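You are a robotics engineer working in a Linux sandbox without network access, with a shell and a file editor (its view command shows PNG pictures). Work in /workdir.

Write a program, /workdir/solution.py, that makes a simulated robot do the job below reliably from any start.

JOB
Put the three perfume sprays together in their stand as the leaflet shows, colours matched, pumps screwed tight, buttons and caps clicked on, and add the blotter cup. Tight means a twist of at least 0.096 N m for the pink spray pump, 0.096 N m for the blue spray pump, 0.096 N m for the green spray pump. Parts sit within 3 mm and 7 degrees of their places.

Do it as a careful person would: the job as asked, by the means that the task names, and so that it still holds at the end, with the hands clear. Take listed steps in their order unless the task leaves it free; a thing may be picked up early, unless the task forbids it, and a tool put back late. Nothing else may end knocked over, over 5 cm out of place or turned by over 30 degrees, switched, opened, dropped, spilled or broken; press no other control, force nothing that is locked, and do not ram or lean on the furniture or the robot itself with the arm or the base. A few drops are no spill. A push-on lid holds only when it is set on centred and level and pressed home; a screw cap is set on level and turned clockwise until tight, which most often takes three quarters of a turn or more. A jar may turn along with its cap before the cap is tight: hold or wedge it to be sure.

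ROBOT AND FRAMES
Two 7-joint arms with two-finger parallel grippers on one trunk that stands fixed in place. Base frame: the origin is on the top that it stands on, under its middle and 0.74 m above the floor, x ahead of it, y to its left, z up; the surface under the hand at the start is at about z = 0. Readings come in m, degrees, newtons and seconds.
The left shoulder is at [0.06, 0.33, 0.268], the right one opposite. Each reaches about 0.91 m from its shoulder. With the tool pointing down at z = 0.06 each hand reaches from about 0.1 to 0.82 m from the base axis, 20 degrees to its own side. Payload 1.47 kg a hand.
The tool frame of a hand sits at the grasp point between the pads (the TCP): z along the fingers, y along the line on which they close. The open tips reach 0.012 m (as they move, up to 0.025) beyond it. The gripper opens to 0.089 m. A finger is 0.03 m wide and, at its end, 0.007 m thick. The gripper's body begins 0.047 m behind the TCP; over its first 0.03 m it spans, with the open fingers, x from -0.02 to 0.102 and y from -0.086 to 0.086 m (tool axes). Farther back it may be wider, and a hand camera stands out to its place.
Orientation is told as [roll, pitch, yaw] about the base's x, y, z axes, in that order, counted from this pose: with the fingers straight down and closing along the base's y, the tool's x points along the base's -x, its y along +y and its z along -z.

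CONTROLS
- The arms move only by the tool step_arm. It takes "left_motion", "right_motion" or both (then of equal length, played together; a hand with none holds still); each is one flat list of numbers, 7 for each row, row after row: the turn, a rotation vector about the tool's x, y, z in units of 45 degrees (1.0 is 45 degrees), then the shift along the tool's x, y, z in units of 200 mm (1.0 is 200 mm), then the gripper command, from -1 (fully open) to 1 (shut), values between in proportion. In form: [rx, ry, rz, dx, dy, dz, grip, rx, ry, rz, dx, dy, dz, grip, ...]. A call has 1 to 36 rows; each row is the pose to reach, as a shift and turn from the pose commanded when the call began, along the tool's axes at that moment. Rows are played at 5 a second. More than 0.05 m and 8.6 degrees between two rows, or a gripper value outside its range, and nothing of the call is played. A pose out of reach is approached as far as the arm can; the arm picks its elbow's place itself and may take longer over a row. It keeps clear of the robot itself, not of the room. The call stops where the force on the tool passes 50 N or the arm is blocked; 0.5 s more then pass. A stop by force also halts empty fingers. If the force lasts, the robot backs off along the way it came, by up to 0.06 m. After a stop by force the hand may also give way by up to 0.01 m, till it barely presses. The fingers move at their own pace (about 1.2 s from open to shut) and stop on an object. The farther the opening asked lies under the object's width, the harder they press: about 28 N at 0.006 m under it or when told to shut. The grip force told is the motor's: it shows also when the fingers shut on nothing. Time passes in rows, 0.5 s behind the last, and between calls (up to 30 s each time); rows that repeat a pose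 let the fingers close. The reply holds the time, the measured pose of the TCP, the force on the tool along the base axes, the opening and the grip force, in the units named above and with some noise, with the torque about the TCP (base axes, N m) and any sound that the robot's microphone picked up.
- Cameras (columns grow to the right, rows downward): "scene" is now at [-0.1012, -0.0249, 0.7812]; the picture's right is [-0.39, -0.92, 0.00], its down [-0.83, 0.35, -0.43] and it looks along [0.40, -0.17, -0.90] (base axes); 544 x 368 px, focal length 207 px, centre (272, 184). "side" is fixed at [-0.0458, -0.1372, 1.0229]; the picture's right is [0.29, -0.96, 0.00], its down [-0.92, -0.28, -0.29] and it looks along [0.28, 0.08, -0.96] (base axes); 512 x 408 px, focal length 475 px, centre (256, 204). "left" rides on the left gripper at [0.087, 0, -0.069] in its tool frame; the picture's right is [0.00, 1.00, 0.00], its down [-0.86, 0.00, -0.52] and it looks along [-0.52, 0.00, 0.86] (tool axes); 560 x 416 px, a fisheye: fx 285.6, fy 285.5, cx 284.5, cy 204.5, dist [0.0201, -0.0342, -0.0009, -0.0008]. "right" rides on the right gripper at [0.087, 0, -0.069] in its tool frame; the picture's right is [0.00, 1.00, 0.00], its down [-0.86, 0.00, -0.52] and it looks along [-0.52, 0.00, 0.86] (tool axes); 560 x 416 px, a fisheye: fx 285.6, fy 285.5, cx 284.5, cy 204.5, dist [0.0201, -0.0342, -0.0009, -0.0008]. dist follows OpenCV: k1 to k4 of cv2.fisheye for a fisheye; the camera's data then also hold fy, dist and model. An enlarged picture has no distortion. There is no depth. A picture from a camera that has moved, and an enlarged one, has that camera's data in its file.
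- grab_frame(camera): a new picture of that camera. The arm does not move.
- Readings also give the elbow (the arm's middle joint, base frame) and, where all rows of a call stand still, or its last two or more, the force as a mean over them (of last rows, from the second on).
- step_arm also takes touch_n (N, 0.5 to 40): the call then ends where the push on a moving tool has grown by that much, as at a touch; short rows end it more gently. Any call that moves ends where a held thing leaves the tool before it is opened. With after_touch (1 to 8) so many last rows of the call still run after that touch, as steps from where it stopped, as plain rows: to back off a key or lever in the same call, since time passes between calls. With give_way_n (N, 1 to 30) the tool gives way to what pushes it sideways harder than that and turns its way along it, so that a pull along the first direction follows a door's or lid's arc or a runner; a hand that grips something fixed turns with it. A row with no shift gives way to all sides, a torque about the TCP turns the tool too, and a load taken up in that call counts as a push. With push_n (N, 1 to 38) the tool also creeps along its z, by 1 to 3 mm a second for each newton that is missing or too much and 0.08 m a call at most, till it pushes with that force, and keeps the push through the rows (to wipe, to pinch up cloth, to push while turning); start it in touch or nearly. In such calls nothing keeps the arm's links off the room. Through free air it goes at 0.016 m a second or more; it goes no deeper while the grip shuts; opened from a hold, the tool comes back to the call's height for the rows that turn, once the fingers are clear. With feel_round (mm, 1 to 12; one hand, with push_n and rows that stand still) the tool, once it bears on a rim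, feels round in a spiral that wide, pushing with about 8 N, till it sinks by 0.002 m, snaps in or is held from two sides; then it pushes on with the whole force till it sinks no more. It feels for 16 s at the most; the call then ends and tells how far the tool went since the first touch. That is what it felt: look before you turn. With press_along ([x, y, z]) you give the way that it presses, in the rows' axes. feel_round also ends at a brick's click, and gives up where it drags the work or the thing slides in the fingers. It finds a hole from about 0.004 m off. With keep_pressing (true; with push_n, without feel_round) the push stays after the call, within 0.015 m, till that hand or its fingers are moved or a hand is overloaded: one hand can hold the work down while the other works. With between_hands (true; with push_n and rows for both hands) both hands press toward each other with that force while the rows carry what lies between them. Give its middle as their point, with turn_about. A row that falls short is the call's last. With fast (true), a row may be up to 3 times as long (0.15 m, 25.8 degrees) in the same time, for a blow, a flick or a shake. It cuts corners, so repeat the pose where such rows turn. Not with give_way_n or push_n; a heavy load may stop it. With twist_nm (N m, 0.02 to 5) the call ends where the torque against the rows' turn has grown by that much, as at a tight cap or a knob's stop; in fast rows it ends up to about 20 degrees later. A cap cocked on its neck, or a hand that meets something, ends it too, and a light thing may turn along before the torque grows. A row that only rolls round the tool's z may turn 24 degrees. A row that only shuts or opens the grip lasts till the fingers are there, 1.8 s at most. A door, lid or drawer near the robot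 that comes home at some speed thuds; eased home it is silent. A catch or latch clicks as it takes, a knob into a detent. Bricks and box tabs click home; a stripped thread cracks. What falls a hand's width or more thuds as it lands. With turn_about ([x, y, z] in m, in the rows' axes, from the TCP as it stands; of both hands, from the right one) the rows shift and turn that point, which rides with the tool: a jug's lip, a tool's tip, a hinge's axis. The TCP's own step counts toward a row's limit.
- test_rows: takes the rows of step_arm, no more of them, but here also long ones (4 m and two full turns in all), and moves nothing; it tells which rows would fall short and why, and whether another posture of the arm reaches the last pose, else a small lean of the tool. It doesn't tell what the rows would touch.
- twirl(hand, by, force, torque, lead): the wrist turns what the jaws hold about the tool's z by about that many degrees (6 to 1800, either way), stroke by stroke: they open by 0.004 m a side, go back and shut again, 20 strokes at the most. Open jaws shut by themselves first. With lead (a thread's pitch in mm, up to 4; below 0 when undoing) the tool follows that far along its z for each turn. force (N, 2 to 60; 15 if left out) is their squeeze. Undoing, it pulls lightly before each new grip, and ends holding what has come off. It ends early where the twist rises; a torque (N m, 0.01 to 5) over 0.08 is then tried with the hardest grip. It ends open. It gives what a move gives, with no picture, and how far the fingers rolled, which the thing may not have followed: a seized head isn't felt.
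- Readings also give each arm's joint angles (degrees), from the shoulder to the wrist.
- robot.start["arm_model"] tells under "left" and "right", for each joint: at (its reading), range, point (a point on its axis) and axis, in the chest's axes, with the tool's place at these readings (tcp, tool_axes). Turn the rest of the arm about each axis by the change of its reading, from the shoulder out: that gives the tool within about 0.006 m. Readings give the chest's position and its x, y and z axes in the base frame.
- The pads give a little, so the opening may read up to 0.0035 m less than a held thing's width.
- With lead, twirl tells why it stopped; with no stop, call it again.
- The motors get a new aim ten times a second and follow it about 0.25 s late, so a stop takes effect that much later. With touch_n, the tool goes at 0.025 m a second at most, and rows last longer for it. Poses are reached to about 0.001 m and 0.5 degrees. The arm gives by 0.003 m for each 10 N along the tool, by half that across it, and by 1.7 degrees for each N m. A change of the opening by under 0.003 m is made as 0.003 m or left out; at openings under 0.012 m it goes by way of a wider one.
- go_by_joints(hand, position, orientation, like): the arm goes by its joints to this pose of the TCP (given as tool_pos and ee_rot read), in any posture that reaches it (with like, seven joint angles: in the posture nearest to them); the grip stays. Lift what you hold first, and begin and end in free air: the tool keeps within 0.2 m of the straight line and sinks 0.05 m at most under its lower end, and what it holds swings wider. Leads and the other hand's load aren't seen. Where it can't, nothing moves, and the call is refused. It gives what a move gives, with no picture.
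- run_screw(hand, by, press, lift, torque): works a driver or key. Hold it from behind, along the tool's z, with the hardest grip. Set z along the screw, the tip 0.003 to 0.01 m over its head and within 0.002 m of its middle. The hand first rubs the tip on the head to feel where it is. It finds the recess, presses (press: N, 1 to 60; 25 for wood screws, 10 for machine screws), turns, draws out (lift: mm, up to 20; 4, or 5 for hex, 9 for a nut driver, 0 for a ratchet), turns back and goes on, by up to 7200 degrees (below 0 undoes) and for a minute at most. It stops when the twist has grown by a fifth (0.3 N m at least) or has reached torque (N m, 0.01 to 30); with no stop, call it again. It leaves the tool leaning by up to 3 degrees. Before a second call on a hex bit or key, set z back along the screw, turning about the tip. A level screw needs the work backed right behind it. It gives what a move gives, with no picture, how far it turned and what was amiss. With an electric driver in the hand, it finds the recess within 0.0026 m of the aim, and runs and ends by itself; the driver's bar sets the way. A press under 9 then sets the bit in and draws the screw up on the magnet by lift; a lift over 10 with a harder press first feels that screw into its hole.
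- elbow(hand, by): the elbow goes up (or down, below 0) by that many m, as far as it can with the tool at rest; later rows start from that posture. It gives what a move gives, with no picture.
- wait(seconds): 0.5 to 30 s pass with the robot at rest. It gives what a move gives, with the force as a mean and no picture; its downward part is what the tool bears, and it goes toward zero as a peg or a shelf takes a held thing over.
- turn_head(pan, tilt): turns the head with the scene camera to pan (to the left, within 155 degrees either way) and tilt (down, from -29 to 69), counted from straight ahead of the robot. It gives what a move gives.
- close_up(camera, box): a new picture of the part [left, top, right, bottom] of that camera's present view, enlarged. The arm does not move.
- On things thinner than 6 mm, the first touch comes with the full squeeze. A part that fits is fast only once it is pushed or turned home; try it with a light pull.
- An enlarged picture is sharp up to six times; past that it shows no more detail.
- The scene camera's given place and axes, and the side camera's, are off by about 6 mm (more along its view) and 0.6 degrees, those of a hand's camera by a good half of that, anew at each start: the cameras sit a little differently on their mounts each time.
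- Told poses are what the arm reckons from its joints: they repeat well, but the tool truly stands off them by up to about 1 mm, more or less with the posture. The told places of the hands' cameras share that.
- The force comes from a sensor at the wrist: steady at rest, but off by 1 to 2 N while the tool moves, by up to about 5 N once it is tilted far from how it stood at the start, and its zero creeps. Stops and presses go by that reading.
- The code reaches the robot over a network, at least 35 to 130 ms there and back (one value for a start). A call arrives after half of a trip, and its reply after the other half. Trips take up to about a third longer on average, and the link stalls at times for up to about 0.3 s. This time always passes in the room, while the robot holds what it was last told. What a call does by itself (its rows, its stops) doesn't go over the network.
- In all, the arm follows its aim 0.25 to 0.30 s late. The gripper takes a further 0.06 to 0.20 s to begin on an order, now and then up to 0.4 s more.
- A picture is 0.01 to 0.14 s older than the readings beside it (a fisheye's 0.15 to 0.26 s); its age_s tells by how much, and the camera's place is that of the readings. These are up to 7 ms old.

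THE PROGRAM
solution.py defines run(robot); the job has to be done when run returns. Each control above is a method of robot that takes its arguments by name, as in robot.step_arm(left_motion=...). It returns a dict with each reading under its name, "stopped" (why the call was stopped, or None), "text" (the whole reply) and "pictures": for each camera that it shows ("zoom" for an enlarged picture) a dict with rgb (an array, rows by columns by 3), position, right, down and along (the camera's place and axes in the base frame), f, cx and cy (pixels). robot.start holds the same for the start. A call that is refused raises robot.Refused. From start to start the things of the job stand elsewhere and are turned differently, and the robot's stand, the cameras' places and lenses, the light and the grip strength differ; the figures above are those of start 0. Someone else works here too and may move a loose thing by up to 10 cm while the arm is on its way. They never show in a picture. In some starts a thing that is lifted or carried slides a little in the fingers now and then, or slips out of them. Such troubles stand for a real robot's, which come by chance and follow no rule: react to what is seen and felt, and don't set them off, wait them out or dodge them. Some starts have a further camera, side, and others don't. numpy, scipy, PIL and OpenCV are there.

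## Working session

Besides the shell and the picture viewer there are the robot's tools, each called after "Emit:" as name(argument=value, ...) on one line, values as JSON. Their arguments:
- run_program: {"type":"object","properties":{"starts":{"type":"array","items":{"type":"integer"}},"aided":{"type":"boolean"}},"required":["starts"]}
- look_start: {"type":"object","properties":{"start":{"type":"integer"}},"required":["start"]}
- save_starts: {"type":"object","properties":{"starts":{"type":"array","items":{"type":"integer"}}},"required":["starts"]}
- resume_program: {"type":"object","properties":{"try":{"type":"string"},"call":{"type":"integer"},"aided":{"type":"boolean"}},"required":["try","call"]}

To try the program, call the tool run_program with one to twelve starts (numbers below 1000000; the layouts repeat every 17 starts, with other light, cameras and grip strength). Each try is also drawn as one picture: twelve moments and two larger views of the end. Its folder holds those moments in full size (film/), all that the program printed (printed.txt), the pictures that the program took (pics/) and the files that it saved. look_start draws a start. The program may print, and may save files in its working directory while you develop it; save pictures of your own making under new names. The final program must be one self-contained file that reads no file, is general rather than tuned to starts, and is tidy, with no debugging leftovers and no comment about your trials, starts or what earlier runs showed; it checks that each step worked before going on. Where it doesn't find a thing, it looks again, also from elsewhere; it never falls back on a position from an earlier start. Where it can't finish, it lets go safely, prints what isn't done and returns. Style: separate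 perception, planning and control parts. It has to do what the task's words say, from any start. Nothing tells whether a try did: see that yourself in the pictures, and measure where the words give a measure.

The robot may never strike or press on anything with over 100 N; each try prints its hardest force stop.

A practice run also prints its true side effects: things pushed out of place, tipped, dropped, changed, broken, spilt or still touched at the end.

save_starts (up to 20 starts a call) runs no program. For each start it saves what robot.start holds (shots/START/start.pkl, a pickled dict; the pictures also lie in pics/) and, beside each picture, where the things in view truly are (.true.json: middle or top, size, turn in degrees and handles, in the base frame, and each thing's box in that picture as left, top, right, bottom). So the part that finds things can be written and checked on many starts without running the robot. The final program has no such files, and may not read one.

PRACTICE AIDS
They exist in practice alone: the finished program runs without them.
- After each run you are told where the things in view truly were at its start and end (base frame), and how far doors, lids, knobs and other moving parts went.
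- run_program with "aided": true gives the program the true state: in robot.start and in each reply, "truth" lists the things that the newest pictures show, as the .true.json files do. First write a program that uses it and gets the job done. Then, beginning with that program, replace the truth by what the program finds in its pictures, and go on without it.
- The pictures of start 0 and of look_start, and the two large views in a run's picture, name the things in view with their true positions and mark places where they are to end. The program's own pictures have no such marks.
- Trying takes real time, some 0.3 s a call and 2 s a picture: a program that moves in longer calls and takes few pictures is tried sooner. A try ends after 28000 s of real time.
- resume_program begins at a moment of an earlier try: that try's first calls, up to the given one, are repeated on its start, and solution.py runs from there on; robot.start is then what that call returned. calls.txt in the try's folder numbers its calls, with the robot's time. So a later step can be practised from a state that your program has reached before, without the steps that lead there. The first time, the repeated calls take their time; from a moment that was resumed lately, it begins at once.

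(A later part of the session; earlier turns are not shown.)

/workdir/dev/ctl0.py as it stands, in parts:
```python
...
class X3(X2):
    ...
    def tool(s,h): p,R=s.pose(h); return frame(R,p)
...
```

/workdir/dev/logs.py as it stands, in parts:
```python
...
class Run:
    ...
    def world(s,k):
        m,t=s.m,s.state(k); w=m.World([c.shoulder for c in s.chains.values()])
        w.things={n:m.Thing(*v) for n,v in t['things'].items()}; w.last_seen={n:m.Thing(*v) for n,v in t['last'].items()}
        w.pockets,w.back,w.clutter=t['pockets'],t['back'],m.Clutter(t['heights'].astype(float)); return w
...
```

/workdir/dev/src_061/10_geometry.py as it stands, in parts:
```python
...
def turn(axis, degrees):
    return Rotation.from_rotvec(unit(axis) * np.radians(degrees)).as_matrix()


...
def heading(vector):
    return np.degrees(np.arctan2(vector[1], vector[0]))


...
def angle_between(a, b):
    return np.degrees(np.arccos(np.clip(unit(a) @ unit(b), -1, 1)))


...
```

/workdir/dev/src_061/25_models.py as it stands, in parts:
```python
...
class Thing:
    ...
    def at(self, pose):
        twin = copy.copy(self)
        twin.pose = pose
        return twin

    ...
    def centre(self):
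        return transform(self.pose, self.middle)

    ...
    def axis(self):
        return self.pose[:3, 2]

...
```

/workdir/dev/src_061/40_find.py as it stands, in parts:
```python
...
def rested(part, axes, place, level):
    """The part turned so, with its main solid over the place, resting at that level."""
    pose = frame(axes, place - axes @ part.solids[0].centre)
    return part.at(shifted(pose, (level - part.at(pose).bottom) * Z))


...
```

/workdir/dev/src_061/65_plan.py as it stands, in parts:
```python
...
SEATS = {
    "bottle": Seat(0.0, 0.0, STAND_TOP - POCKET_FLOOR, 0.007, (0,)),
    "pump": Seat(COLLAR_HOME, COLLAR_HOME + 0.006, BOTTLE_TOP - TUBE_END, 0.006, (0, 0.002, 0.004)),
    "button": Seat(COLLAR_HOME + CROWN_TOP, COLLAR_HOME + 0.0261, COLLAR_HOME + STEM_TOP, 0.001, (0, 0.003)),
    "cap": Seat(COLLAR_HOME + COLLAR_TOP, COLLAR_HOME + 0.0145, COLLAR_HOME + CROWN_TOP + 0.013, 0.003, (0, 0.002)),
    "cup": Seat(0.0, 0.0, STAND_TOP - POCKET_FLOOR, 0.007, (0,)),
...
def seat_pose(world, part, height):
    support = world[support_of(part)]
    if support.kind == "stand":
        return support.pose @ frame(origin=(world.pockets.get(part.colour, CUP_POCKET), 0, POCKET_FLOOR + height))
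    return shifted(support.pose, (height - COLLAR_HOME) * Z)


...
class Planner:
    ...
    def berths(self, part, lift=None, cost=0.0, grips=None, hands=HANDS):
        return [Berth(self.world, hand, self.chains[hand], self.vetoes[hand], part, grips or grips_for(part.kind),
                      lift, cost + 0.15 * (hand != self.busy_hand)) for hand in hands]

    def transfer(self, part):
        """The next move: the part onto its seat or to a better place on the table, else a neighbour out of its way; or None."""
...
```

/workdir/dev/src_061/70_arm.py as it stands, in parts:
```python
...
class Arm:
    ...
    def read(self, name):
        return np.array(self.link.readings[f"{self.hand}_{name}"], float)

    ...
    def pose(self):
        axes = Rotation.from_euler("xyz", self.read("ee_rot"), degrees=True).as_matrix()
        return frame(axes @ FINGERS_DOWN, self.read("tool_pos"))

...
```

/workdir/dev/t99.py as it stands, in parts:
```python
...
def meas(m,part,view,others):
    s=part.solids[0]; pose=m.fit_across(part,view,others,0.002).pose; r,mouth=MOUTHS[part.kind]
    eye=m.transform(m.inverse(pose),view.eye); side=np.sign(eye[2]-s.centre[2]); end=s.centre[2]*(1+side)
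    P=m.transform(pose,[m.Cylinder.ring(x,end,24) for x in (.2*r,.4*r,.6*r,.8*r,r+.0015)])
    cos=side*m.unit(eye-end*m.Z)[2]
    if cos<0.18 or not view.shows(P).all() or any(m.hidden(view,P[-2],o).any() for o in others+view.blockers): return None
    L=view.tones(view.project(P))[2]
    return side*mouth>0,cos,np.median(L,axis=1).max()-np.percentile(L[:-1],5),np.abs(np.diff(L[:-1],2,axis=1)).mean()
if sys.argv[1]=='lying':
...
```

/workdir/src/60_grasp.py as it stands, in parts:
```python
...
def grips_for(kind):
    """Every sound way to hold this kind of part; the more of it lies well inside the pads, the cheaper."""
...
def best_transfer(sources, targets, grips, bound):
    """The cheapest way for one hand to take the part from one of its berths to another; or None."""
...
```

```bash
cd /workdir && sleep 25; cat dev/o1.txt
```

```text
start314 blue bottle 474 [-0.6 -0.8 -0. ] agr 0.94 M0.4:0.69/0.15
start314 blue bottle 499 [-0.6 -0.8 -0. ] agr 0.97 p0.7:0.05/0.02 p0.8:0.04/0.02 p0.8:0.07/0.03
start325 green bottle 372 [-0.3 -0.9 -0. ] agr 0.72 p0.4:0.11/0.03 M0.4:0.57/0.08
start325 green bottle 473 [-0.3 -0.9  0. ] agr 0.70 M0.5:0.69/0.14
start325 green bottle 619 [-0.3 -0.9 -0. ] agr 0.81 p0.2:0.08/0.03 M0.3:0.61/0.10
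start325 green bottle 726 [-0.3 -0.9 -0. ] agr 0.73 M0.4:0.65/0.08
start326 green bottle 464 [-0.1  1.   0. ] agr 0.73
start326 green bottle 537 [-0.1  1.  -0. ] agr 0.68 M0.3:0.67/0.12
start326 green bottle 566 [-0.1  1.  -0. ] agr 0.95 M0.7:0.83/0.25 M0.8:1.18/0.37 M0.9:1.37/0.39 M0.9:1.36/0.45
start327 green bottle 370 [-0.6 -0.8  0. ] agr 0.73 M0.5:0.68/0.10 M0.3:0.68/0.10
start327 green bottle 457 [-0.6 -0.8 -0. ] agr 0.90 p0.3:0.07/0.02 M0.4:0.80/0.10
start327 green bottle 499 [-0.6 -0.8 -0. ] agr 0.88
start327 green bottle 529 [-0.5 -0.9 -0. ] agr 0.93
start331 green bottle 507 [ 0.3 -1.  -0. ] agr 0.81 p0.2:0.05/0.01
start331 green bottle 564 [ 0.3 -1.  -0. ] agr 0.87 p0.2:0.04/0.01 M0.5:0.65/0.18
start331 green bottle 594 [ 0.3 -1.  -0. ] agr 0.94
start331 green bottle 623 [ 0.9 -0.5 -0. ] agr 0.97 p0.7:0.03/0.03 p0.8:0.09/0.03 p0.9:0.06/0.04
start333 blue bottle 318 [1. 0. 0.] agr 0.98
start333 blue bottle 344 [ 1.  0. -0.] agr 0.95
start334 blue bottle 322 [ 0.6 -0.8 -0. ] agr 0.96 M0.2:0.93/0.13
start334 blue bottle 399 [ 0.6 -0.8 -0. ] agr 0.97 p0.4:0.07/0.02 p0.5:0.04/0.02 p0.5:0.06/0.03 p0.5:0.05/0.03
start334 blue bottle 445 [-0.5 -0.9  0. ] agr 0.91 M0.5:0.66/0.18 M0.6:0.76/0.21 M0.7:0.87/0.21 M0.7:0.86/0.21
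start334 blue bottle 469 [ 1. -0.  0.] agr 0.92 M0.9:2.10/0.21 M0.9:1.51/0.24 M1.0:1.68/0.20
start334 blue bottle 673 [1. 0. 0.] agr 0.98 M0.9:2.06/0.22 M0.9:1.72/0.24 M1.0:1.65/0.21 M1.0:1.61/0.25
start334 blue bottle 706 [-0.9 -0.4 -0. ] agr 0.90 M0.4:0.62/0.05 M0.5:0.62/0.06
start334 blue bottle 731 [-0.9 -0.4 -0. ] agr 0.95
start339 green bottle 434 [-0.2  1.   0. ] agr 0.53 M0.3:0.82/0.12
start339 green bottle 455 [-0.1  1.  -0. ] agr 0.95
start339 green bottle 489 [-0.9 -0.5 -0. ] agr 0.85
start308 cup 1504 [0.9 0.3 0. ] agr 0.81 p0.3:0.05/0.02
start308 cup 1527 [ 1.   0.3 -0. ] agr 0.88 M0.3:0.63/0.06 M0.4:0.61/0.08
start308 cup 1555 [-0.1  1.   0. ] agr 0.33 M0.8:0.59/0.09 M0.9:0.35/0.06
start326 cup 1374 [-0.8  0.5  0. ] agr 0.77 p0.4:0.06/0.04
start326 cup 1400 [-0.8  0.5 -0. ] agr 0.86 p0.3:0.09/0.04 p0.4:0.08/0.04 p0.5:0.05/0.04
start326 cup 1428 [-0.9 -0.5 -0. ] agr 0.94 M0.4:0.37/0.07 M0.2:0.32/0.07
start308 blue cap 857 [-0.3  0.9  0. ] agr 0.97
start308 blue cap 918 [-0.3  0.9  0. ] agr 0.95
start308 blue cap 878 [-0.3  0.9  0. ] agr 0.87 p0.8:0.31/0.05 p0.9:0.28/0.05
start308 blue cap 939 [-0.3  0.9  0. ] agr 0.89 p0.8:0.27/0.04 p0.9:0.27/0.04
start308 blue cap 1108 [ 0.5  0.9 -0. ] agr 0.90 M0.4:0.08/0.03 M0.2:0.10/0.04
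start315 blue cap 814 [0.7 0.7 0. ] agr 0.97 p0.2:0.02/0.01 M0.2:0.90/0.05
start315 blue cap 829 [0.7 0.7 0. ] agr 0.88 p0.8:0.04/0.02 p0.9:0.07/0.02 p0.9:0.04/0.03
start308 pink cap 832 [0.9 0.4 0. ] agr 0.96
start308 pink cap 857 [0.9 0.4 0. ] agr 0.97 M0.4:0.82/0.09 M0.5:0.96/0.09 M0.6:1.05/0.09
start308 pink cap 903 [ 0.9 -0.4 -0. ] agr 1.00 M0.4:0.08/0.02 M0.2:0.06/0.02
start308 pink cap 928 [-0.9  0.4  0. ] agr 0.97 p0.4:0.11/0.02 p0.2:0.15/0.03
start34 green button 688 [ 0.9 -0.3  0. ] agr 0.97 M0.5:0.93/0.06
start34 green button 707 [-0.9  0.3 -0. ] agr 0.92 p0.5:1.06/0.11 p0.6:1.04/0.10 p0.7:0.83/0.10
start34 green button 719 [ 0.9 -0.3  0. ] agr 0.94 p0.5:0.06/0.03 p0.6:0.04/0.02 p0.7:0.08/0.04
start333 green button 876 [-0.4  0.9 -0. ] agr 0.99 M0.3:0.78/0.05 p0.4:0.02/0.02
start333 green button 894 [-0.4  0.9 -0. ] agr 0.98 M0.5:1.09/0.13 M0.6:1.09/0.12 M0.7:0.94/0.11
start333 green button 957 [ 0.9  0.5 -0. ] agr 1.00 M0.3:0.88/0.04
start333 green button 974 [0.9 0.5 0. ] agr 0.94 p0.5:0.05/0.03 p0.6:0.12/0.04 p0.7:0.15/0.04
start333 blue cap 1107 [ 0.8  0.6 -0. ] agr 0.94
start333 blue cap 1127 [ 0.8  0.6 -0. ] agr 0.91 p0.4:1.28/0.13 p0.5:1.24/0.14 p0.6:1.24/0.15
start333 blue cap 1151 [-0.5  0.9  0. ] agr 0.87
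start333 green cap 1241 [ 0. -0. -1.] agr 0.85 M0.9:1.75/0.13 M1.0:1.36/0.06 M0.9:1.69/0.11 M1.0:1.33/0.05
start333 green cap 1263 [ 0.  0. -1.] agr 0.84 M0.4:1.69/0.11 M0.3:1.93/0.15
start333 green cap 1287 [0.9 0.5 0. ] agr 0.88 p0.7:0.06/0.05 p0.8:0.04/0.05 p0.8:0.08/0.05 p0.8:0.11/0.05
start339 blue button 879 [0.5 0.9 0. ] agr 0.85 p0.3:0.01/0.01 M0.3:0.35/0.02
start339 pink button 1156 [ 0.  0. -1.] agr 0.83 M0.9:1.02/0.03 M1.0:0.93/0.03 M1.0:0.88/0.02 M0.9:0.89/0.02
start339 pink button 1178 [-0.  0. -1.] agr 0.80 M0.8:1.28/0.05 M0.7:0.74/0.06 M0.7:0.50/0.07
start339 pink button 1223 [ 0.5  0.9 -0. ] agr 1.00 p0.3:0.06/0.00 M0.3:0.44/0.03 M0.4:0.59/0.04
start339 pink button 1238 [0.5 0.9 0. ] agr 1.00 p0.5:0.04/0.01 p0.6:0.02/0.01 p0.6:0.05/0.01
start339 pink button 1249 [0.5 0.9 0. ] agr 1.00 p0.5:0.04/0.01 p0.6:0.05/0.02 p0.6:0.05/0.02 p0.6:0.19/0.02
start339 pink button 1288 [-1.  0.  0.] agr 1.00 p0.3:0.56/0.03 p0.4:0.80/0.04
start339 pink button 1303 [1. 0. 0.] agr 0.99 p0.5:0.06/0.02 p0.6:0.05/0.02 p0.6:0.06/0.03
start339 pink button 1314 [1. 0. 0.] agr 0.99 p0.4:0.05/0.02 p0.6:0.04/0.02 p0.6:0.06/0.02
```

```bash
cd /workdir && export PYTHONPATH=dev:$PYTHONPATH OMP_NUM_THREADS=1 && python3 - <<'EOF'
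s=open('dev/t99.py').read()
s=s.replace("return side*mouth>0,cos,np.median(L,axis=1).max()-np.percentile(L[:-1],5),np.abs(np.diff(L[:-1],2,axis=1)).mean()","return side*mouth>0,cos,np.std(L[:,:12]+L[:,12:]),np.std(L[:-1,:12]+L[:-1,12:])")
open('dev/t99.py','w').write(s)
EOF
(python3 dev/t99.py lying > dev/o1.txt 2>&1 &) ; time python3 dev/t99.py 060_start315 060_start316 060_start317 060_start318 060_start319 060_start320 060_start321 060_start322 061_start323 061_start324 061_start309 061_start311 061_start314 061_start308 061_start24 061_start34 061_start329; sleep 5; cut -d' ' -f1-4,8- dev/o1.txt | grep : | sed 's/\[.*agr//;s/ .\?[0-9.-]*\] agr//'
```

```text
button 374 [0.   0.01 0.02 0.08 0.21] [0.   0.01 0.01 0.04 0.1 ]
    [(0.13, 0.06, 0.7, '315', 604, 'blue'), (0.13, 0.1, 0.8, '316', 819, 'pink'), (0.14, 0.08, 0.7, '322', 953, 'blue'), (0.15, 0.13, 0.7, '24', 648, 'pink'), (0.16, 0.11, 0.7, '315', 674, 'green'), (0.2, 0.17, 0.7, '309', 710, 'blue'), (0.21, 0.08, 0.4, '316', 271, 'green'), (0.21, 0.12, 0.7, '321', 616, 'green'), (0.22, 0.03, 0.7, '308', 725, 'green'), (0.28, 0.02, 0.7, '320', 631, 'green'), (0.29, 0.02, 0.7, '320', 590, 'blue'), (0.31, 0.01, 0.3, '322', 868, 'blue')]
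cap 380 [0.   0.01 0.03 0.17 0.32] [0.   0.01 0.02 0.09 0.2 ]
    [(0.24, 0.15, 0.7, '34', 928, 'green'), (0.25, 0.15, 0.6, '323', 789, 'pink'), (0.26, 0.07, 0.7, '24', 764, 'pink'), (0.26, 0.17, 0.6, '34', 856, 'pink'), (0.28, 0.2, 0.8, '24', 832, 'green'), (0.31, 0.21, 0.6, '308', 316, 'green'), (0.32, 0.15, 1.0, '314', 980, 'green'), (0.32, 0.23, 0.7, '316', 301, 'pink'), (0.34, 0.04, 0.4, '323', 825, 'blue'), (0.4, 0.06, 0.6, '324', 804, 'blue'), (0.42, 0.29, 0.5, '308', 283, 'blue'), (0.57, 0.28, 0.8, '308', 519, 'blue')]
bottle 393 [0.26 0.45 0.69 1.19 1.65] [0.14 0.37 0.65 1.25 1.74]
    [(0.12, 0.07, 0.6, '34', 257, 'blue'), (0.18, 0.14, 0.6, '323', 349, 'blue'), (0.24, 0.12, 0.6, '314', 419, 'pink'), (0.24, 0.14, 0.6, '316', 254, 'pink'), (0.26, 0.22, 0.5, '314', 421, 'pink'), (0.28, 0.13, 0.6, '321', 272, 'pink'), (0.29, 0.31, 0.5, '308', 244, 'pink'), (0.3, 0.28, 0.6, '317', 259, 'pink')]
cup 95 [0.24 0.29 0.41 0.6  0.75] [0.11 0.17 0.32 0.52 0.73]
    [(0.23, 0.24, 1.0, '319', 211, None), (0.24, 0.17, 0.9, '309', 229, None), (0.25, 0.21, 0.9, '319', 234, None), (0.26, 0.22, 0.9, '329', 214, None), (0.26, 0.22, 1.0, '321', 185, None), (0.27, 0.22, 1.0, '317', 211, None), (0.27, 0.27, 1.0, '320', 132, None), (0.28, 0.25, 1.0, '320', 233, None)]
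start314 blue bottle 474 0.94 M0.4:0.38/0.37
start314 blue bottle 499 0.97 p0.7:0.03/0.03 p0.8:0.03/0.02 p0.8:0.04/0.04
start325 green bottle 372 0.72 p0.4:0.04/0.04 M0.4:0.36/0.32
start325 green bottle 473 0. 0.70 M0.5:0.52/0.41
start325 green bottle 619 0.81 p0.2:0.04/0.03 M0.3:0.32/0.31
start325 green bottle 726 0.73 M0.4:0.34/0.32
start326 green bottle 537  -0. 0.68 M0.3:0.39/0.39
start326 green bottle 566  -0. 0.95 M0.7:0.62/0.59 M0.8:0.69/0.73 M0.9:0.65/0.70 M0.9:0.78/0.86
start327 green bottle 370 0. 0.73 M0.5:0.60/0.52 M0.3:0.41/0.39
start327 green bottle 457 0.90 p0.3:0.04/0.02 M0.4:0.54/0.49
start331 green bottle 507  -0. 0.81 p0.2:0.02/0.01
start331 green bottle 564  -0. 0.87 p0.2:0.02/0.02 M0.5:0.52/0.44
start331 green bottle 623 -0. 0.97 p0.7:0.02/0.02 p0.8:0.05/0.05 p0.9:0.04/0.03
start334 blue bottle 322 -0. 0.96 M0.2:0.58/0.63
start334 blue bottle 399 -0. 0.97 p0.4:0.02/0.02 p0.5:0.03/0.02 p0.5:0.03/0.03 p0.5:0.03/0.03
start334 blue bottle 445 0. 0.91 M0.5:0.46/0.46 M0.6:0.61/0.44 M0.7:0.82/0.68 M0.7:0.78/0.66
start334 blue bottle 469 0.92 M0.9:0.76/0.76 M0.9:0.76/0.78 M1.0:1.08/1.15
start334 blue bottle 673 agr 0.98 M0.9:0.74/0.75 M0.9:0.81/0.85 M1.0:1.11/1.18 M1.0:1.05/1.12
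start334 blue bottle 706 0.90 M0.4:0.35/0.34 M0.5:0.44/0.41
start339 green bottle 434   0. 0.53 M0.3:0.46/0.44
start308 cup 1504  0.81 p0.3:0.03/0.03
start308 cup 1527  0.88 M0.3:0.77/0.34 M0.4:0.83/0.36
start308 cup 1555  0.33 M0.8:0.93/0.35 M0.9:0.69/0.36
start326 cup 1374  0.77 p0.4:0.03/0.03
start326 cup 1400  0.86 p0.3:0.04/0.03 p0.4:0.04/0.03 p0.5:0.04/0.03
start326 cup 1428  0.94 M0.4:0.80/0.19 M0.2:0.62/0.24
start308 blue cap 878  0. 0.87 p0.8:0.18/0.14 p0.9:0.18/0.13
start308 blue cap 939  0. 0.89 p0.8:0.17/0.13 p0.9:0.19/0.14
start308 blue cap 1108 0.9 -0. 0.90 M0.4:0.03/0.03 M0.2:0.04/0.03
start315 blue cap 814 0.97 p0.2:0.01/0.01 M0.2:0.57/0.32
start315 blue cap 829 0.88 p0.8:0.03/0.02 p0.9:0.04/0.03 p0.9:0.03/0.02
start308 pink cap 857 0.97 M0.4:0.36/0.17 M0.5:0.41/0.13 M0.6:0.49/0.13
start308 pink cap 903 -0. 1.00 M0.4:0.03/0.03 M0.2:0.02/0.02
start308 pink cap 928  0. 0.97 p0.4:0.03/0.02 p0.2:0.08/0.07
start34 green button 688  0. 0.97 M0.5:0.21/0.20
start34 green button 707 -0. 0.92 p0.5:0.33/0.31 p0.6:0.55/0.51 p0.7:0.55/0.49
start34 green button 719  0. 0.94 p0.5:0.02/0.02 p0.6:0.03/0.03 p0.7:0.04/0.03
start333 green button 876 -0. 0.99 M0.3:0.28/0.18 p0.4:0.02/0.02
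start333 green button 894 -0. 0.98 M0.5:0.27/0.24 M0.6:0.38/0.30 M0.7:0.48/0.38
start333 green button 957 0.5 -0. 1.00 M0.3:0.30/0.20
start333 green button 974 0.94 p0.5:0.02/0.02 p0.6:0.06/0.04 p0.7:0.06/0.04
start333 blue cap 1127 0.6 -0. 0.91 p0.4:0.84/0.34 p0.5:0.80/0.25 p0.6:0.79/0.15
start333 green cap 1241 0.85 M0.9:1.04/0.32 M1.0:0.58/0.39 M0.9:1.11/0.36 M1.0:0.62/0.37
start333 green cap 1263 0. 0.84 M0.4:1.21/0.42 M0.3:1.38/0.61
start333 green cap 1287 0.88 p0.7:0.04/0.03 p0.8:0.05/0.04 p0.8:0.07/0.05 p0.8:0.15/0.08
start339 blue button 879 0.85 p0.3:0.01/0.01 M0.3:0.25/0.08
start339 pink button 1156 0. 0.83 M0.9:0.75/0.39 M1.0:0.58/0.26 M1.0:0.59/0.34 M0.9:0.63/0.40
start339 pink button 1178 0.80 M0.8:0.73/0.47 M0.7:0.46/0.40 M0.7:0.33/0.27
start339 pink button 1223 0.9 -0. 1.00 p0.3:0.02/0.01 M0.3:0.15/0.16 M0.4:0.14/0.14
start339 pink button 1238 1.00 p0.5:0.02/0.02 p0.6:0.02/0.02 p0.6:0.03/0.02
start339 pink button 1249 1.00 p0.5:0.02/0.01 p0.6:0.03/0.03 p0.6:0.02/0.02 p0.6:0.12/0.07
start339 pink button 1288 1.00 p0.3:0.20/0.21 p0.4:0.23/0.26
start339 pink button 1303 agr 0.99 p0.5:0.02/0.02 p0.6:0.02/0.02 p0.6:0.02/0.02
start339 pink button 1314 agr 0.99 p0.4:0.02/0.02 p0.6:0.02/0.02 p0.6:0.03/0.02
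real	1m15.721s
user	1m14.169s
sys	0m1.061s
```

```bash
cd /workdir && export PYTHONPATH=dev:$PYTHONPATH OMP_NUM_THREADS=1 && python3 - <<'EOF'
s=open('dev/t99.py').read()
s=s.replace("np.std(L[:,:12]+L[:,12:]),np.std(L[:-1,:12]+L[:-1,12:])","np.median(L[-1])-np.percentile(L[:-1],20),np.median(L[-1])-np.percentile(L[:-1],8)")
open('dev/t99.py','w').write(s)
EOF
(python3 dev/t99.py lying > dev/o1.txt 2>&1 &) ; time python3 dev/t99.py 060_start315 060_start316 060_start317 060_start318 060_start319 060_start320 060_start321 060_start322 061_start323 061_start324 061_start309 061_start311 061_start314 061_start308 061_start24 061_start34 061_start329; sleep 5; grep : dev/o1.txt | sed 's/\[.*agr [0-9.]*//' | awk '{printf "%s |", substr($0,6)} END {print ""}'
```

```text
button 374 [-0.08 -0.01  0.01  0.05  0.17] [-0.05  0.    0.01  0.07  0.2 ]
    [(0.09, 0.12, 0.8, '316', 819, 'pink'), (0.09, 0.17, 0.9, '34', 648, 'green'), (0.11, 0.13, 0.7, '24', 719, 'green'), (0.11, 0.13, 0.7, '308', 585, 'pink'), (0.13, 0.16, 1.0, '323', 706, 'green'), (0.13, 0.2, 0.9, '323', 712, 'green'), (0.16, 0.17, 0.8, '311', 677, 'green'), (0.17, 0.19, 0.9, '311', 675, 'green'), (0.18, 0.21, 0.4, '316', 271, 'green'), (0.24, 0.28, 0.6, '311', 585, 'pink'), (0.34, 0.39, 0.7, '24', 270, 'green'), (0.57, 0.62, 0.7, '309', 710, 'blue')]
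cap 380 [-0.13 -0.03  0.01  0.06  0.21] [-0.04  0.    0.02  0.11  0.23]
    [(0.1, 0.18, 0.7, '317', 746, 'green'), (0.13, 0.14, 0.8, '315', 744, 'pink'), (0.13, 0.2, 1.0, '24', 826, 'green'), (0.15, 0.17, 0.7, '322', 1141, 'green'), (0.17, 0.18, 0.9, '322', 1063, 'pink'), (0.17, 0.21, 0.8, '322', 1107, 'blue'), (0.19, 0.22, 0.7, '319', 803, 'blue'), (0.21, 0.24, 0.8, '322', 1105, 'blue'), (0.22, 0.23, 0.4, '314', 434, 'blue'), (0.43, 0.51, 0.6, '308', 316, 'green'), (0.52, 0.56, 0.7, '316', 301, 'pink'), (0.97, 1.09, 0.5, '308', 283, 'blue')]
bottle 393 [-0.22  0.05  0.72  1.33  1.63] [-0.05  0.22  0.98  1.52  1.9 ]
    [(-0.26, -0.05, 0.6, '24', 260, 'pink'), (-0.25, -0.06, 0.6, '309', 281, 'pink'), (-0.23, -0.05, 0.6, '24', 262, 'pink'), (-0.23, 0.39, 1.0, '308', 208, 'blue'), (-0.22, -0.06, 0.6, '323', 347, 'pink'), (-0.19, -0.06, 0.6, '309', 279, 'pink'), (-0.18, -0.04, 0.6, '323', 345, 'pink'), (-0.15, 0.52, 0.7, '317', 315, 'green')]
cup 95 [-0.67 -0.37  0.06  0.48  0.65] [-0.58 -0.25  0.26  0.62  0.82]
    [(-0.67, -0.6, 0.7, '322', 1183, None), (-0.67, -0.56, 0.9, '316', 1144, None), (-0.62, -0.58, 0.6, '322', 1185, None), (-0.57, -0.54, 0.6, '322', 1187, None), (-0.39, -0.33, 0.8, '317', 781, None), (-0.39, -0.29, 0.9, '318', 224, None), (-0.39, -0.28, 0.8, '322', 1181, None), (-0.39, -0.25, 0.6, '34', 957, None)]
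314 blue bottle 474  M0.4:0.10/0.26 |314 blue bottle 499  p0.7:0.02/0.03 p0.8:0.00/0.02 p0.8:0.03/0.05 |325 green bottle 372  p0.4:0.05/0.08 M0.4:0.19/0.37 |325 green bottle 473  M0.5:-0.08/0.07 |325 green bottle 619  p0.2:0.02/0.06 M0.3:0.45/0.60 |325 green bottle 726  M0.4:0.14/0.40 |326 green bottle 537  M0.3:0.48/0.64 |326 green bottle 566  M0.7:-0.24/0.23 M0.8:0.10/0.56 M0.9:0.35/0.66 M0.9:0.29/0.54 |327 green bottle 370  M0.5:-0.31/-0.10 M0.3:0.08/0.22 |327 green bottle 457  p0.3:0.01/0.03 M0.4:-0.17/0.09 |331 green bottle 507  p0.2:0.01/0.03 |331 green bottle 564  p0.2:0.02/0.02 M0.5:-0.19/-0.00 |331 green bottle 623  p0.7:0.01/0.02 p0.8:-0.00/0.03 p0.9:-0.01/0.01 |334 blue bottle 322  M0.2:0.39/0.59 |334 blue bottle 399  p0.4:0.03/0.05 p0.5:0.02/0.03 p0.5:0.05/0.06 p0.5:0.03/0.04 |334 blue bottle 445  M0.5:0.11/0.24 M0.6:-0.21/-0.08 M0.7:-0.28/-0.05 M0.7:-0.22/0.01 |334 blue bottle 469  M0.9:0.68/1.16 M0.9:0.94/1.07 M1.0:1.06/1.19 |334 blue bottle 673  M0.9:0.89/1.25 M0.9:1.09/1.30 M1.0:1.07/1.21 M1.0:0.97/1.13 |334 blue bottle 706  M0.4:-0.07/0.14 M0.5:-0.15/0.09 |339 green bottle 434  M0.3:0.48/0.77 |308 cup 1504  p0.3:0.02/0.03 |308 cup 1527  M0.3:-0.51/-0.33 M0.4:-0.66/-0.50 |308 cup 1555  M0.8:-1.43/-1.30 M0.9:-0.85/-0.66 |326 cup 1374  p0.4:0.04/0.05 |326 cup 1400  p0.3:0.05/0.08 p0.4:0.01/0.03 p0.5:0.04/0.05 |326 cup 1428  M0.4:-0.60/-0.50 M0.2:-0.13/-0.07 |308 blue cap 878  p0.8:0.29/0.30 p0.9:0.24/0.28 |308 blue cap 939  p0.8:0.24/0.27 p0.9:0.25/0.26 |308 blue cap 1108  M0.4:0.03/0.05 M0.2:0.04/0.08 |315 blue cap 814  p0.2:0.00/0.01 M0.2:0.83/0.87 |315 blue cap 829  p0.8:0.01/0.03 p0.9:0.01/0.03 p0.9:0.00/0.03 |308 pink cap 857  M0.4:0.60/0.76 M0.5:0.76/0.89 M0.6:0.87/1.00 |308 pink cap 903  M0.4:0.06/0.07 M0.2:0.03/0.05 |308 pink cap 928  p0.4:0.03/0.06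 p0.2:-0.01/0.02 |34 green button 688  M0.5:0.60/0.76 |34 green button 707  p0.5:0.64/0.85 p0.6:0.79/0.87 p0.7:0.76/0.83 |34 green button 719  p0.5:0.03/0.06 p0.6:0.03/0.04 p0.7:-0.03/-0.01 |333 green button 876  M0.3:0.53/0.69 p0.4:0.00/0.01 |333 green button 894  M0.5:0.62/0.90 M0.6:0.84/0.98 M0.7:0.82/0.91 |333 green button 957  M0.3:0.56/0.81 |333 green button 974  p0.5:0.03/0.05 p0.6:0.09/0.11 p0.7:0.10/0.11 |333 blue cap 1127  p0.4:1.20/1.26 p0.5:1.15/1.22 p0.6:1.16/1.21 |333 green cap 1241  M0.9:1.57/1.67 M1.0:0.98/1.33 M0.9:1.59/1.66 M1.0:1.11/1.30 |333 green cap 1263  M0.4:1.67/1.68 M0.3:1.86/1.92 |333 green cap 1287  p0.7:0.02/0.05 p0.8:0.01/0.01 p0.8:-0.02/-0.00 p0.8:-0.05/-0.02 |339 blue button 879  p0.3:0.01/0.01 M0.3:0.33/0.35 |339 pink button 1156  M0.9:1.01/1.02 M1.0:0.88/0.92 M1.0:0.83/0.87 M0.9:0.87/0.89 |339 pink button 1178  M0.8:1.02/1.24 M0.7:0.61/0.67 M0.7:0.46/0.49 |339 pink button 1223  p0.3:0.03/0.05 M0.3:0.11/0.27 M0.4:0.43/0.51 |339 pink button 1238  p0.5:0.02/0.03 p0.6:0.01/0.02 p0.6:-0.01/0.00 |339 pink button 1249  p0.5:0.01/0.03 p0.6:0.02/0.03 p0.6:0.02/0.04 p0.6:0.04/0.13 |339 pink button 1288  p0.3:0.07/0.29 p0.4:0.30/0.60 |339 pink button 1303  p0.5:0.04/0.05 p0.6:0.03/0.03 p0.6:-0.00/0.02 |339 pink button 1314  p0.4:0.02/0.04 p0.6:0.02/0.04 p0.6:0.00/0.02 |
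real	1m9.656s
user	1m8.467s
sys	0m0.884s
```

```bash
cd /workdir && export PYTHONPATH=dev:$PYTHONPATH OMP_NUM_THREADS=1 && cat dev/ed.py dev/t28.py; grep -n "BORES" src/*.py; cat src/60_grasp.py; grep -n -A22 "^ *128[0-9] \|^128[0-9]" runs/062_start339/dev.txt | head -40; sed -n 1,3p runs/062_start339/dev.txt
```

```text
def sub(p,a,b):
    import glob
    p=glob.glob(f'/workdir/src/{p}*.py')[0] if not p.startswith('/') else p
    s=open(p).read(); assert s.count(a)==1,(p,s.count(a),a); open(p,'w').write(s.replace(a,b))
def between(p,a,b,new):
    """replace from the start of a up to (not including) b"""
    import glob
    p=glob.glob(f'/workdir/src/{p}*.py')[0]
    s=open(p).read(); assert s.count(a)==1,(p,s.count(a),a); i=s.index(a); j=s.index(b,i+1) if b else len(s); open(p,'w').write(s[:i]+new+s[j:])
"""plan for a part from a saved state: t28.py run call part"""
import sys,time
from logs import *
R=Run(sys.argv[1]); m=R.m
import os
if os.environ.get("NOTUBE"): m.GRIP_SITES["pump"].pop()
pass; W=R.world(int(sys.argv[2])); P=m.Planner(W,R.chains)
for name in sys.argv[3:]:
  P.forgive()
  for i in range(int(os.environ.get("N",3))):
    t=time.time(); r=P.transfer(W[name])
    if not r: print(name,'none',round(time.time()-t,1)); break
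    g=r.grip; c=m.transform(m.inverse(g.pose),W[name].solids[0].centre)
    d=lambda h:f"c{h.cost:.1f} tilt{m.angle_between(h.tool[:3,2],-m.Z):.0f} cam{m.heading(h.tool[:3,0]):.0f} o{h.opening*1000:.0f} own{m.own_clearance(W,[h.tool],h.opening)[0]*1000:.0f}"
    print(name,r.hand,f"{r.cost:.1f} fam{g.family[0]}/{g.family[1]*15-165} w{g.width*1000:.0f} u{c[0]*1000:.0f} to{r.goal.pose[:3,3].round(3)} |",d(r.pick),'|',d(r.place),round(time.time()-t,1),'s')
    P.vetoes[r.hand].append(r.pick.tool)
src/25_models.py:21:BORES = {"button": 0.0021, "cap": 0.009}
src/40_find.py:215:    solid, bore = part.solids[0], BORES[part.kind]
src/40_find.py:248:    if part.kind in BORES:
src/40_find.py:256:    evidence = bore_evidence if part.kind in BORES else neck_evidence


# ----------------------------------------------------------------------------
# Planning: how to hold a part where it lies and where it is to go
# ----------------------------------------------------------------------------

SPINS = np.array([frame(turn(Z, angle)) for angle in range(0, 360, 15)])
UPWARD = np.outer((0.04, 0.09, 0.15), Z)
# The tool's axes in a part's frame, for pads that bear on its sides or on its ends.
SIDEWAYS = [tool_axes(0, lean) for lean in range(-165, 181, 15)]
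ENDWAYS = [turn(X, angle) @ FINGERS_DOWN for angle in (-90, 90)]

# Where the pads may bear: a stretch along the part's axis, the width there, the tool's axes, the spins that suit, a cost.
GRIP_SITES = {
    "bottle": [(0.022, 0.05, 0.0238, SIDEWAYS, SPINS[::12], 0), (0.022, 0.05, 0.0358, SIDEWAYS, SPINS[6::12], 0.1),
               (0.0305, 0.0305, BOTTLE_TOP, ENDWAYS, SPINS, 3)],
    "pump": [(0, COLLAR_TOP, 0.0242, SIDEWAYS, SPINS, 0), (COLLAR_TOP, CROWN_TOP, 0.0168, SIDEWAYS, SPINS, 2.5),
             (TUBE_END, TUBE_END + 0.016, 0.003, SIDEWAYS, SPINS, 3.5), (0.023, STEM_TOP, 0.0038, SIDEWAYS, SPINS, 3.5),
             (-0.00285, -0.00285, STEM_TOP - TUBE_END, ENDWAYS, SPINS, 5)],
    "button": [(0, 0.013, 0.013, SIDEWAYS, SPINS, 0), (0.0065, 0.0065, 0.013, ENDWAYS, SPINS, 1.5)],
    "cap": [(0, 0.027, 0.024, SIDEWAYS, SPINS, 0), (0.0135, 0.0135, 0.027, ENDWAYS, SPINS, 1.5)],
    "cup": [(0.022, 0.052, 0.0336, SIDEWAYS, SPINS, 0)],
}

# pose: the tool in the part's frame, before it is spun about the part's axis
# family: the same for grips that differ only in the part's place in the pads
Grip = collections.namedtuple("Grip", "cost family pose width spins")
# empty, loaded: the ways out from the tool's pose, as offsets, without and with the part
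Hold = collections.namedtuple("Hold", "cost tool opening empty loaded")
# goal: the part at the pose that it is taken to
Transfer = collections.namedtuple("Transfer", "cost hand grip pick place goal")
Visit = collections.namedtuple("Visit", "hand hold")


def grip_pose(axes, height, width, across, depth):
    """The tool's pose at which the part's axis, at this height, lies so far across the pads and so deep in them."""
    return frame(axes, height * Z - axes @ (across, 0, fingertip(width) - depth))


@functools.lru_cache(maxsize=None)
def grips_for(kind):
    """Every sound way to hold this kind of part; the more of it lies well inside the pads, the cheaper."""
    part, grips = Thing(kind, pose=frame()), []
    for site, (low, high, width, attitudes, spins, cost) in enumerate(GRIP_SITES[kind]):
        line = np.outer(np.linspace(low, high, 20), Z)
        skin = np.vstack([finger_skin(width), BODY_SKIN + 0.003 * Z])
        for (k, axes), across, depth in itertools.product(enumerate(attitudes), np.arange(-4, 5) * 0.003,
                                                          (1.5, 3, 4.5, 6, 7.5, 9, 10.5, 13, 16)):
            pose = grip_pose(axes, (low + high) / 2, width, across, depth / 1000)
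            x, _, z = transform(inverse(pose), line).T
            inside = ramp(np.abs(x), 0.0145, 0.010) * ramp(fingertip(width) - z, 0.0005, 0.005)
            borne = inside.mean() * max((high - low) / 0.022, 1)
            if borne > 0.4 and part.distance(transform(pose, skin)).min() > -0.0002:
                grips.append(Grip(cost + 2.5 * (1 - min(borne, 1)) + 25 * abs(across) + 0.01 * abs(depth - 11),
                                  (site, k), pose, width, spins))
    return grips


def working_grip(part):
    """From straight above: round a pump's collar to screw it, else with shut fingertips on the top to press it."""
    height, width = (0.002, 0.0242) if part.kind == "pump" else (part.vertices[:, 2].max(), 0.0)
    return Grip(0, None, grip_pose(FINGERS_DOWN, height, width, 0, 0), width, SPINS)


def clamped(part, tool, meant):
    """The part in the tool's frame, once the pads have centred and squared it to the pose that was meant."""
    seen = inverse(tool) @ part.pose
    pivot, middle = (transform(pose, part.solids[0].centre) for pose in (meant, seen))
    pitch = Rotation.from_matrix(seen[:3, :3] @ meant[:3, :3].T).as_rotvec() * Y
    return part.at(nudged(meant, np.append((middle - pivot) * (1, 0, 1), pitch), pivot))


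def crowding(room):
    return 2.5 * ramp(room, 0.007, 0.0012) ** 2 if room > 0.0012 else np.inf


class Berth:
    """The ways in which one arm can hold a part at one pose.

    With a lift the part gets there straight down from that high; without, it has to be got out.
    vetoes are tool poses at which the arm has failed.
    """

    def __init__(self, world, hand, chain, vetoes, part, grips, lift, cost):
        self.world, self.hand, self.part, self.lift, self.vetoes = world, hand, part, lift, vetoes
        self.ignored = (part.name, f"{hand} shoulder")
        self.load = transform(part.pose, np.vstack([solid.skin(0.004) for solid in part.solids]))
        samples = {grip.family: grip for grip in sorted(grips, key=lambda grip: -grip.cost)}
        tools = [part.pose @ grip.spins @ grip.pose for grip in samples.values()]
        costs = cost + self.rate(chain, np.concatenate(tools))
        self.rough = dict(zip(samples, np.split(costs, np.cumsum([len(spun) for spun in tools]))))
        self.least = {family: costs.min() for family, costs in self.rough.items()}
        self.holds = {}

    def off_vetoes(self, tools, reach):
        """For each tool pose, the least turn (degrees) to a veto within reach of it."""
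        angles = np.full(len(tools), 180.0)
        for veto in self.vetoes:
            cosines = (np.einsum("nij,ij->n", tools[:, :3, :3], veto[:3, :3]) - 1) / 2
            near = np.linalg.norm(tools[:, :3, 3] - veto[:3, 3], axis=1) < reach
            angles[near] = np.minimum(angles, np.degrees(np.arccos(np.clip(cosines, -1, 1))))[near]
        return angles

    def rate(self, chain, tools):
        """The cost of posture, tilt and view at each tool pose; the exact place in the pads hardly bears on them."""
        tilt = np.degrees(np.arccos(np.clip(-tools[:, 2, 2], -1, 1)))
        sight = tools[:, :3, :3] @ unit((0.087, 0, -0.085))
        costs = 0.5 * (tilt / 45) ** 2 + 1.2 * ramp(sight[:, 2], 0.55, 0.1) + 1.5 * ramp(self.off_vetoes(tools, 0.04), 40, 0)
        if self.part.kind != "pump":    # seen end on, a part hides its seat, and the cup is all glare
            costs += 1.5 * ramp(sight @ self.part.axis, 0.88, 0.95)
        live = (tilt < 92) & (np.abs(tools[:, 2, 1]) < 0.55)
        if live.any():
            live[live] = body_clearance(self.world, tools[live], self.ignored, 5) > -0.012
        if live.any():
            joints, reached = chain.solve(tools[live])
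            room = link_clearance(self.world, chain, joints, self.ignored)
            backed_off = tools[live]
            backed_off[:, :3, 3] += 0.04 * Z - 0.05 * backed_off[:, :3, 2]
            costs[live] += 1.5 * ~chain.solve(backed_off, joints, 8)[1]
            costs[live] += ramp(wrist_clearance(self.world, tools[live]), 0.005, -0.015) * (tilt[live] > 40)
            costs[live] += np.where(reached & (room > 0), chain.strain(joints) + ramp(room, 0.02, 0) ** 2
                                    + self.blocked(tools[live]), np.inf)
        return np.where(live, costs, np.inf)

    def blocked(self, tools):
        """A cost for each tool pose from which the camera can't see the part."""
        eyes = carried(tools, np.array([(0.087, 0, -0.069)]))
        middle = transform(self.part.pose, self.part.solids[0].centre)
        rays = middle + unit(eyes - middle) * np.arange(0.015, 0.09, 0.005)[:, None]
        return ramp(self.world.clearance(rays, self.ignored).min(axis=1), 0.005, -0.002) * 1.5

    def finger_room(self, tools, opening, around_part):
        """The room round the fingers at each tool pose; none where they come too near the table."""
        points, room = carried(tools, finger_skin(opening)), np.full(len(tools), -1.0)
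        aloft = points[..., 2].min(axis=1) > 0.0018
        if aloft.any():
            room[aloft] = np.minimum(self.world.clearance(points[aloft], self.ignored, 0.01).min(axis=1),
                                     own_clearance(self.world, tools[aloft], opening))
            if around_part:
                room[aloft] = np.minimum(room[aloft], self.part.distance(points[aloft]).min(axis=1) + 0.001)
        return room

    def way_out(self, tool, opening, ways, loaded):
        """The roomiest of the ways (lists of offsets), earlier ones preferred, with its cost."""
        best = (np.inf, None)
        for k, way in enumerate(ways):
            corners = [np.zeros(3), *way]
            offsets = np.vstack([np.linspace(a, b, 2 + int(np.linalg.norm(b - a) / 0.008))[1:]
                                 for a, b in zip(corners, corners[1:])] + [way[-1] + UPWARD])
            tools = np.array([shifted(tool, offset) for offset in offsets])
            room = self.finger_room(tools, opening, not loaded).min()
            if room > 0.0012 and loaded and not self.lift:
                room = min(room, 0.002 + self.world.clearance(self.load + offsets[:, None], self.ignored, 0.01).min())
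            if room > 0.0012 and body_clearance(self.world, tools, self.ignored).min() > 0:
                best = min(best, (crowding(room) + 0.3 * min(k, 2), way), key=lambda option: option[0])
            if best[0] < 0.3 * (k + 1):
                break
        return best

    def hold(self, grip, bound=np.inf):
        """The best spin, opening and ways in and out for this grip; None if there is none within the bound."""
        best, searched = self.holds.get(id(grip), (None, 0))
        if best is None and searched < bound:
            best = self.search(grip, bound)
            self.holds[id(grip)] = best, bound
        return best if best and best.cost < bound else None

    def search(self, grip, bound):
        rough = self.rough[grip.family]
        rough, tools = rough[rough < bound], self.part.pose @ grip.spins[rough < bound] @ grip.pose
        fitting = (self.finger_room(tools, grip.width, False) > 0.0012) & (self.off_vetoes(tools, 0.015) > 7)
        if not fitting.any():
            return None
        rough, tools = rough[fitting], tools[fitting]
        body = body_clearance(self.world, tools, self.ignored)
        costs = np.where(body > 0, rough + ramp(body, 0.015, 0) ** 2, np.inf)
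        options = []
        for opening in (grip.width + 0.014, grip.width + 0.006) if grip.width else (0.0,):
            room = self.finger_room(tools, opening, bool(grip.width))
            options += [(cost, crowding(free), tool, opening) for cost, free, tool in zip(costs, room, tools)]
        best = None
        for cost, tight, tool, opening in sorted(options, key=lambda option: option[0] + option[1]):
            if cost + tight >= bound:
                break
            level = [unit(way * (1, 1, 0)) for way in (-tool[:3, 2], tool[:3, 0], -tool[:3, 0], tool[:3, 1], -tool[:3, 1])]
            ways = [[-0.06 * tool[:3, 2]], [0.06 * Z]] + [[0.04 * way, 0.04 * way + 0.03 * Z] for way in level[:3]]
            empty_cost, empty = self.way_out(tool, opening, ways, False)
            if cost + max(tight, empty_cost) >= bound:
                continue
            ways = [[(self.lift or 0.06) * Z]]
            if not self.lift:
                ways += [[0.003 * Z, 0.003 * Z + 0.035 * way, 0.06 * Z + 0.035 * way] for way in level]
            loaded_cost, loaded = self.way_out(tool, grip.width, ways, True)
            cost += max(tight, empty_cost, loaded_cost)
            if cost < bound:
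                best, bound = Hold(cost, tool, opening, empty, loaded), cost
        return best


def usable_grips(berths):
    """The grips that at least one of the berths doesn't rule out at a glance."""
    return [grip for grip in grips_for(berths[0].part.kind) if any(berth.least[grip.family] < np.inf for berth in berths)]


def best_transfer(sources, targets, grips, bound):
    """The cheapest way for one hand to take the part from one of its berths to another; or None."""
    options = [(grip.cost, source.least[grip.family], target.least[grip.family], grip, source, target)
               for source, target in itertools.product(sources, targets) if source.hand == target.hand for grip in grips]
    best = None
    for cost, least_pick, least_place, grip, source, target in sorted(options, key=lambda option: sum(option[:3])):
        if cost + least_pick + least_place >= bound - 0.05:
            break
        pick = source.hold(grip, bound - cost - least_place)
        place = pick and target.hold(grip, bound - cost - pick.cost)
        if place:
            best = Transfer(cost + pick.cost + place.cost, source.hand, grip, pick, place, target.part)
            bound = best.cost
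    return best
[252] STRESS {'r': Generator(PCG64) at 0x7FECD85ED620, 'drop': ['pink pump', 'pink button', 'green bottle', 'pink bottle', 'green cap'], 'move': np.False_}
[252] PLAN pink bottle right 0.4 fam0/0 w24 u0 v3 to[0.315 0.096 0.012] | c0.2 tilt0 cam-6 o38 e1 l1 | c0.2 tilt0 cam93 o38 e1 l1 t None
[259]   meas pink bottle a1.00/70 [1.0,-0.5,-0.5]
```

```bash
cd /workdir && awk -F'[][]' '$2>=1150 && $2<=1400' runs/062_start339/dev.txt | cut -c1-210 | grep -v "meas\|hold" | head -50
```

```text
[1171] REFOUND pink button [0.295 0.045 0.035] [ 0. -0. -1.] ([0.295, 0.045, 0.035], 180)
[1171] PLAN pink button right 9.6 fam0/180 w13 u-9 v2 to[0.372 0.395 0.012] | c1.3 tilt0 cam180 o27 e1 l1 | c2.5 tilt60 cam60 o27 e1 l1 t None
[1193]   feel False short by [0.1,-0.4,0.2] F [-2.4 -2.4  0. ]
[1232] REFOUND pink button [0.37  0.395 0.007] [-0.46 -0.89  0.  ] ([0.37, 0.395, 0.006], 90)
[1232] PLAN pink button left 5.0 fam0/-90 w13 u0 v5 to[0.482 0.4   0.006] | c0.6 tilt0 cam63 o27 e1 l1 | c0.2 tilt0 cam-0 o27 e1 l1 t None
[1242] Trouble: the pink button lies another way round than it seemed to.
[1243] PLAN pink button left 4.8 fam0/90 w13 u0 v5 to[0.468 0.4   0.006] | c0.4 tilt0 cam63 o27 e1 l1 | c0.0 tilt0 cam-0 o27 e1 l1 t 2380.5
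[1263]   feel False short by [0.5,-0.2,0.9] F [ 1.5 -1.1  0.7]
[1297] REFOUND pink button [0.476 0.401 0.006] [-1.  0.  0.] ([0.475, 0.4, 0.006], 90)
[1297] PLAN pink button left 4.3 fam0/-90 w13 u0 v5 to[0.482 0.4   0.006] | c0.0 tilt0 cam-0 o27 e1 l1 | c0.0 tilt0 cam-0 o27 e1 l1 t None
[1307] Trouble: the pink button lies another way round than it seemed to.
[1308] PLAN pink button left 4.3 fam0/90 w13 u0 v5 to[0.468 0.4   0.006] | c0.0 tilt0 cam-0 o27 e1 l1 | c0.0 tilt0 cam-0 o27 e1 l1 t 2524.2
[1330]   feel True short by [-0.2,0.4,1.2] F [ 0.6 -1.   0.8]
[1364] REFOUND pink button [0.475 0.4   0.006] [-1. -0.  0.] ([0.475, 0.4, 0.006], 90)
[1364] PLAN pink button left 4.3 fam0/-90 w13 u0 v5 to[0.482 0.4   0.006] | c0.0 tilt0 cam0 o27 e1 l1 | c0.0 tilt0 cam-0 o27 e1 l1 t None
[1374] Trouble: the pink button lies another way round than it seemed to.
[1375] PLAN pink button left 4.3 fam0/90 w13 u0 v5 to[0.468 0.4   0.006] | c0.0 tilt0 cam0 o27 e1 l1 | c0.0 tilt0 cam-0 o27 e1 l1 t 2671.0
[1395]   feel True short by [-0.1,-0.7,0.8] F [ 1.  -0.9  1.3]
```

```bash
cd /workdir && export PYTHONPATH=dev:$PYTHONPATH OMP_NUM_THREADS=1 && cat > dev/t100.py <<'EOF'
from logs import *; import time
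R=Run('062_start339'); m=R.m; W=R.world(1309); P=m.Planner(W,R.chains); part=W['pink button']; print(part.pose.round(4),part.bottom)
seat=m.SEATS['button']; G=m.grips_for('button')
targets=[b for drop in seat.drops for b in P.berths(part.at(m.seat_pose(W,part,seat.home+drop)),seat.rim+0.008-seat.home-drop,400*drop)]
d=lambda h:f"c{h.cost:.1f} tilt{m.angle_between(h.tool[:3,2],-m.Z):.0f} cam{m.heading(h.tool[:3,0]):.0f}"
def show(r):
    if not r: return print('none')
    g=r.grip; print(r.hand,f"{r.cost:.1f} fam{g.family[0]}/{g.family[1]*15-165} to{r.goal.centre.round(3)} ax{r.goal.axis.round(1)}|",d(r.pick),'|',d(r.place))
for p in (part,m.rested(part,m.turn(m.Y,90),np.array([.475,.4,0]),0.)):
    show(m.best_transfer(P.berths(p),targets,G,16))
for n in (0,1,2,3,5):
    P.set_downs['pink button']=n; t=time.time(); show(P.transfer(part)); print(n,time.time()-t)
print([(n,t.centre.round(3)) for n,t in W.things.items()])
EOF
python3 dev/t100.py
```

```text
[[-0.      0.0014  1.      0.4687]
 [ 0.      1.     -0.0014  0.4005]
 [-1.      0.     -0.      0.0065]
 [ 0.      0.      0.      1.    ]] -2.4215355415302398e-11
none
none
left 4.3 fam0/90 to[0.475 0.4   0.007] ax[1. 0. 0.]| c0.0 tilt0 cam-0 | c0.0 tilt0 cam-0
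0 30.28449296951294
left 4.3 fam0/90 to[0.475 0.4   0.007] ax[1. 0. 0.]| c0.0 tilt0 cam-0 | c0.0 tilt0 cam-0
1 28.9957594871521
left 4.3 fam0/90 to[0.475 0.4   0.007] ax[1. 0. 0.]| c0.0 tilt0 cam-0 | c0.0 tilt0 cam-0
2 29.047847986221313
left 4.3 fam0/90 to[0.475 0.4   0.007] ax[1. 0. 0.]| c0.0 tilt0 cam-0 | c0.0 tilt0 cam-0
3 31.127861499786377
left 4.3 fam0/90 to[0.475 0.4   0.007] ax[1. 0. 0.]| c0.0 tilt0 cam-0 | c0.0 tilt0 cam-0
5 36.641989946365356
[('stand', array([0.319, 0.003, 0.014])), ('holder', array([ 0.323, -0.189,  0.025])), ('green cap', array([0.395, 0.245, 0.014])), ('blue button', array([0.192, 0.116, 0.006])), ('pink cap', array([0.124, 0.021, 0.014])), ('blue cap', array([0.206, 0.374, 0.013])), ('green button', array([ 0.252, -0.28 ,  0.006])), ('cup', array([ 0.306, -0.291,  0.041])), ('pink bottle', array([0.315, 0.096, 0.042])), ('blue bottle', array([0.318, 0.034, 0.042])), ('green bottle', array([ 0.321, -0.028,  0.042])), ('pink pump', array([0.315, 0.096, 0.061])), ('blue pump', array([0.318, 0.034, 0.061])), ('green pump', array([ 0.321, -0.028,  0.061])), ('pink button', array([0.475, 0.4  , 0.006]))]
```

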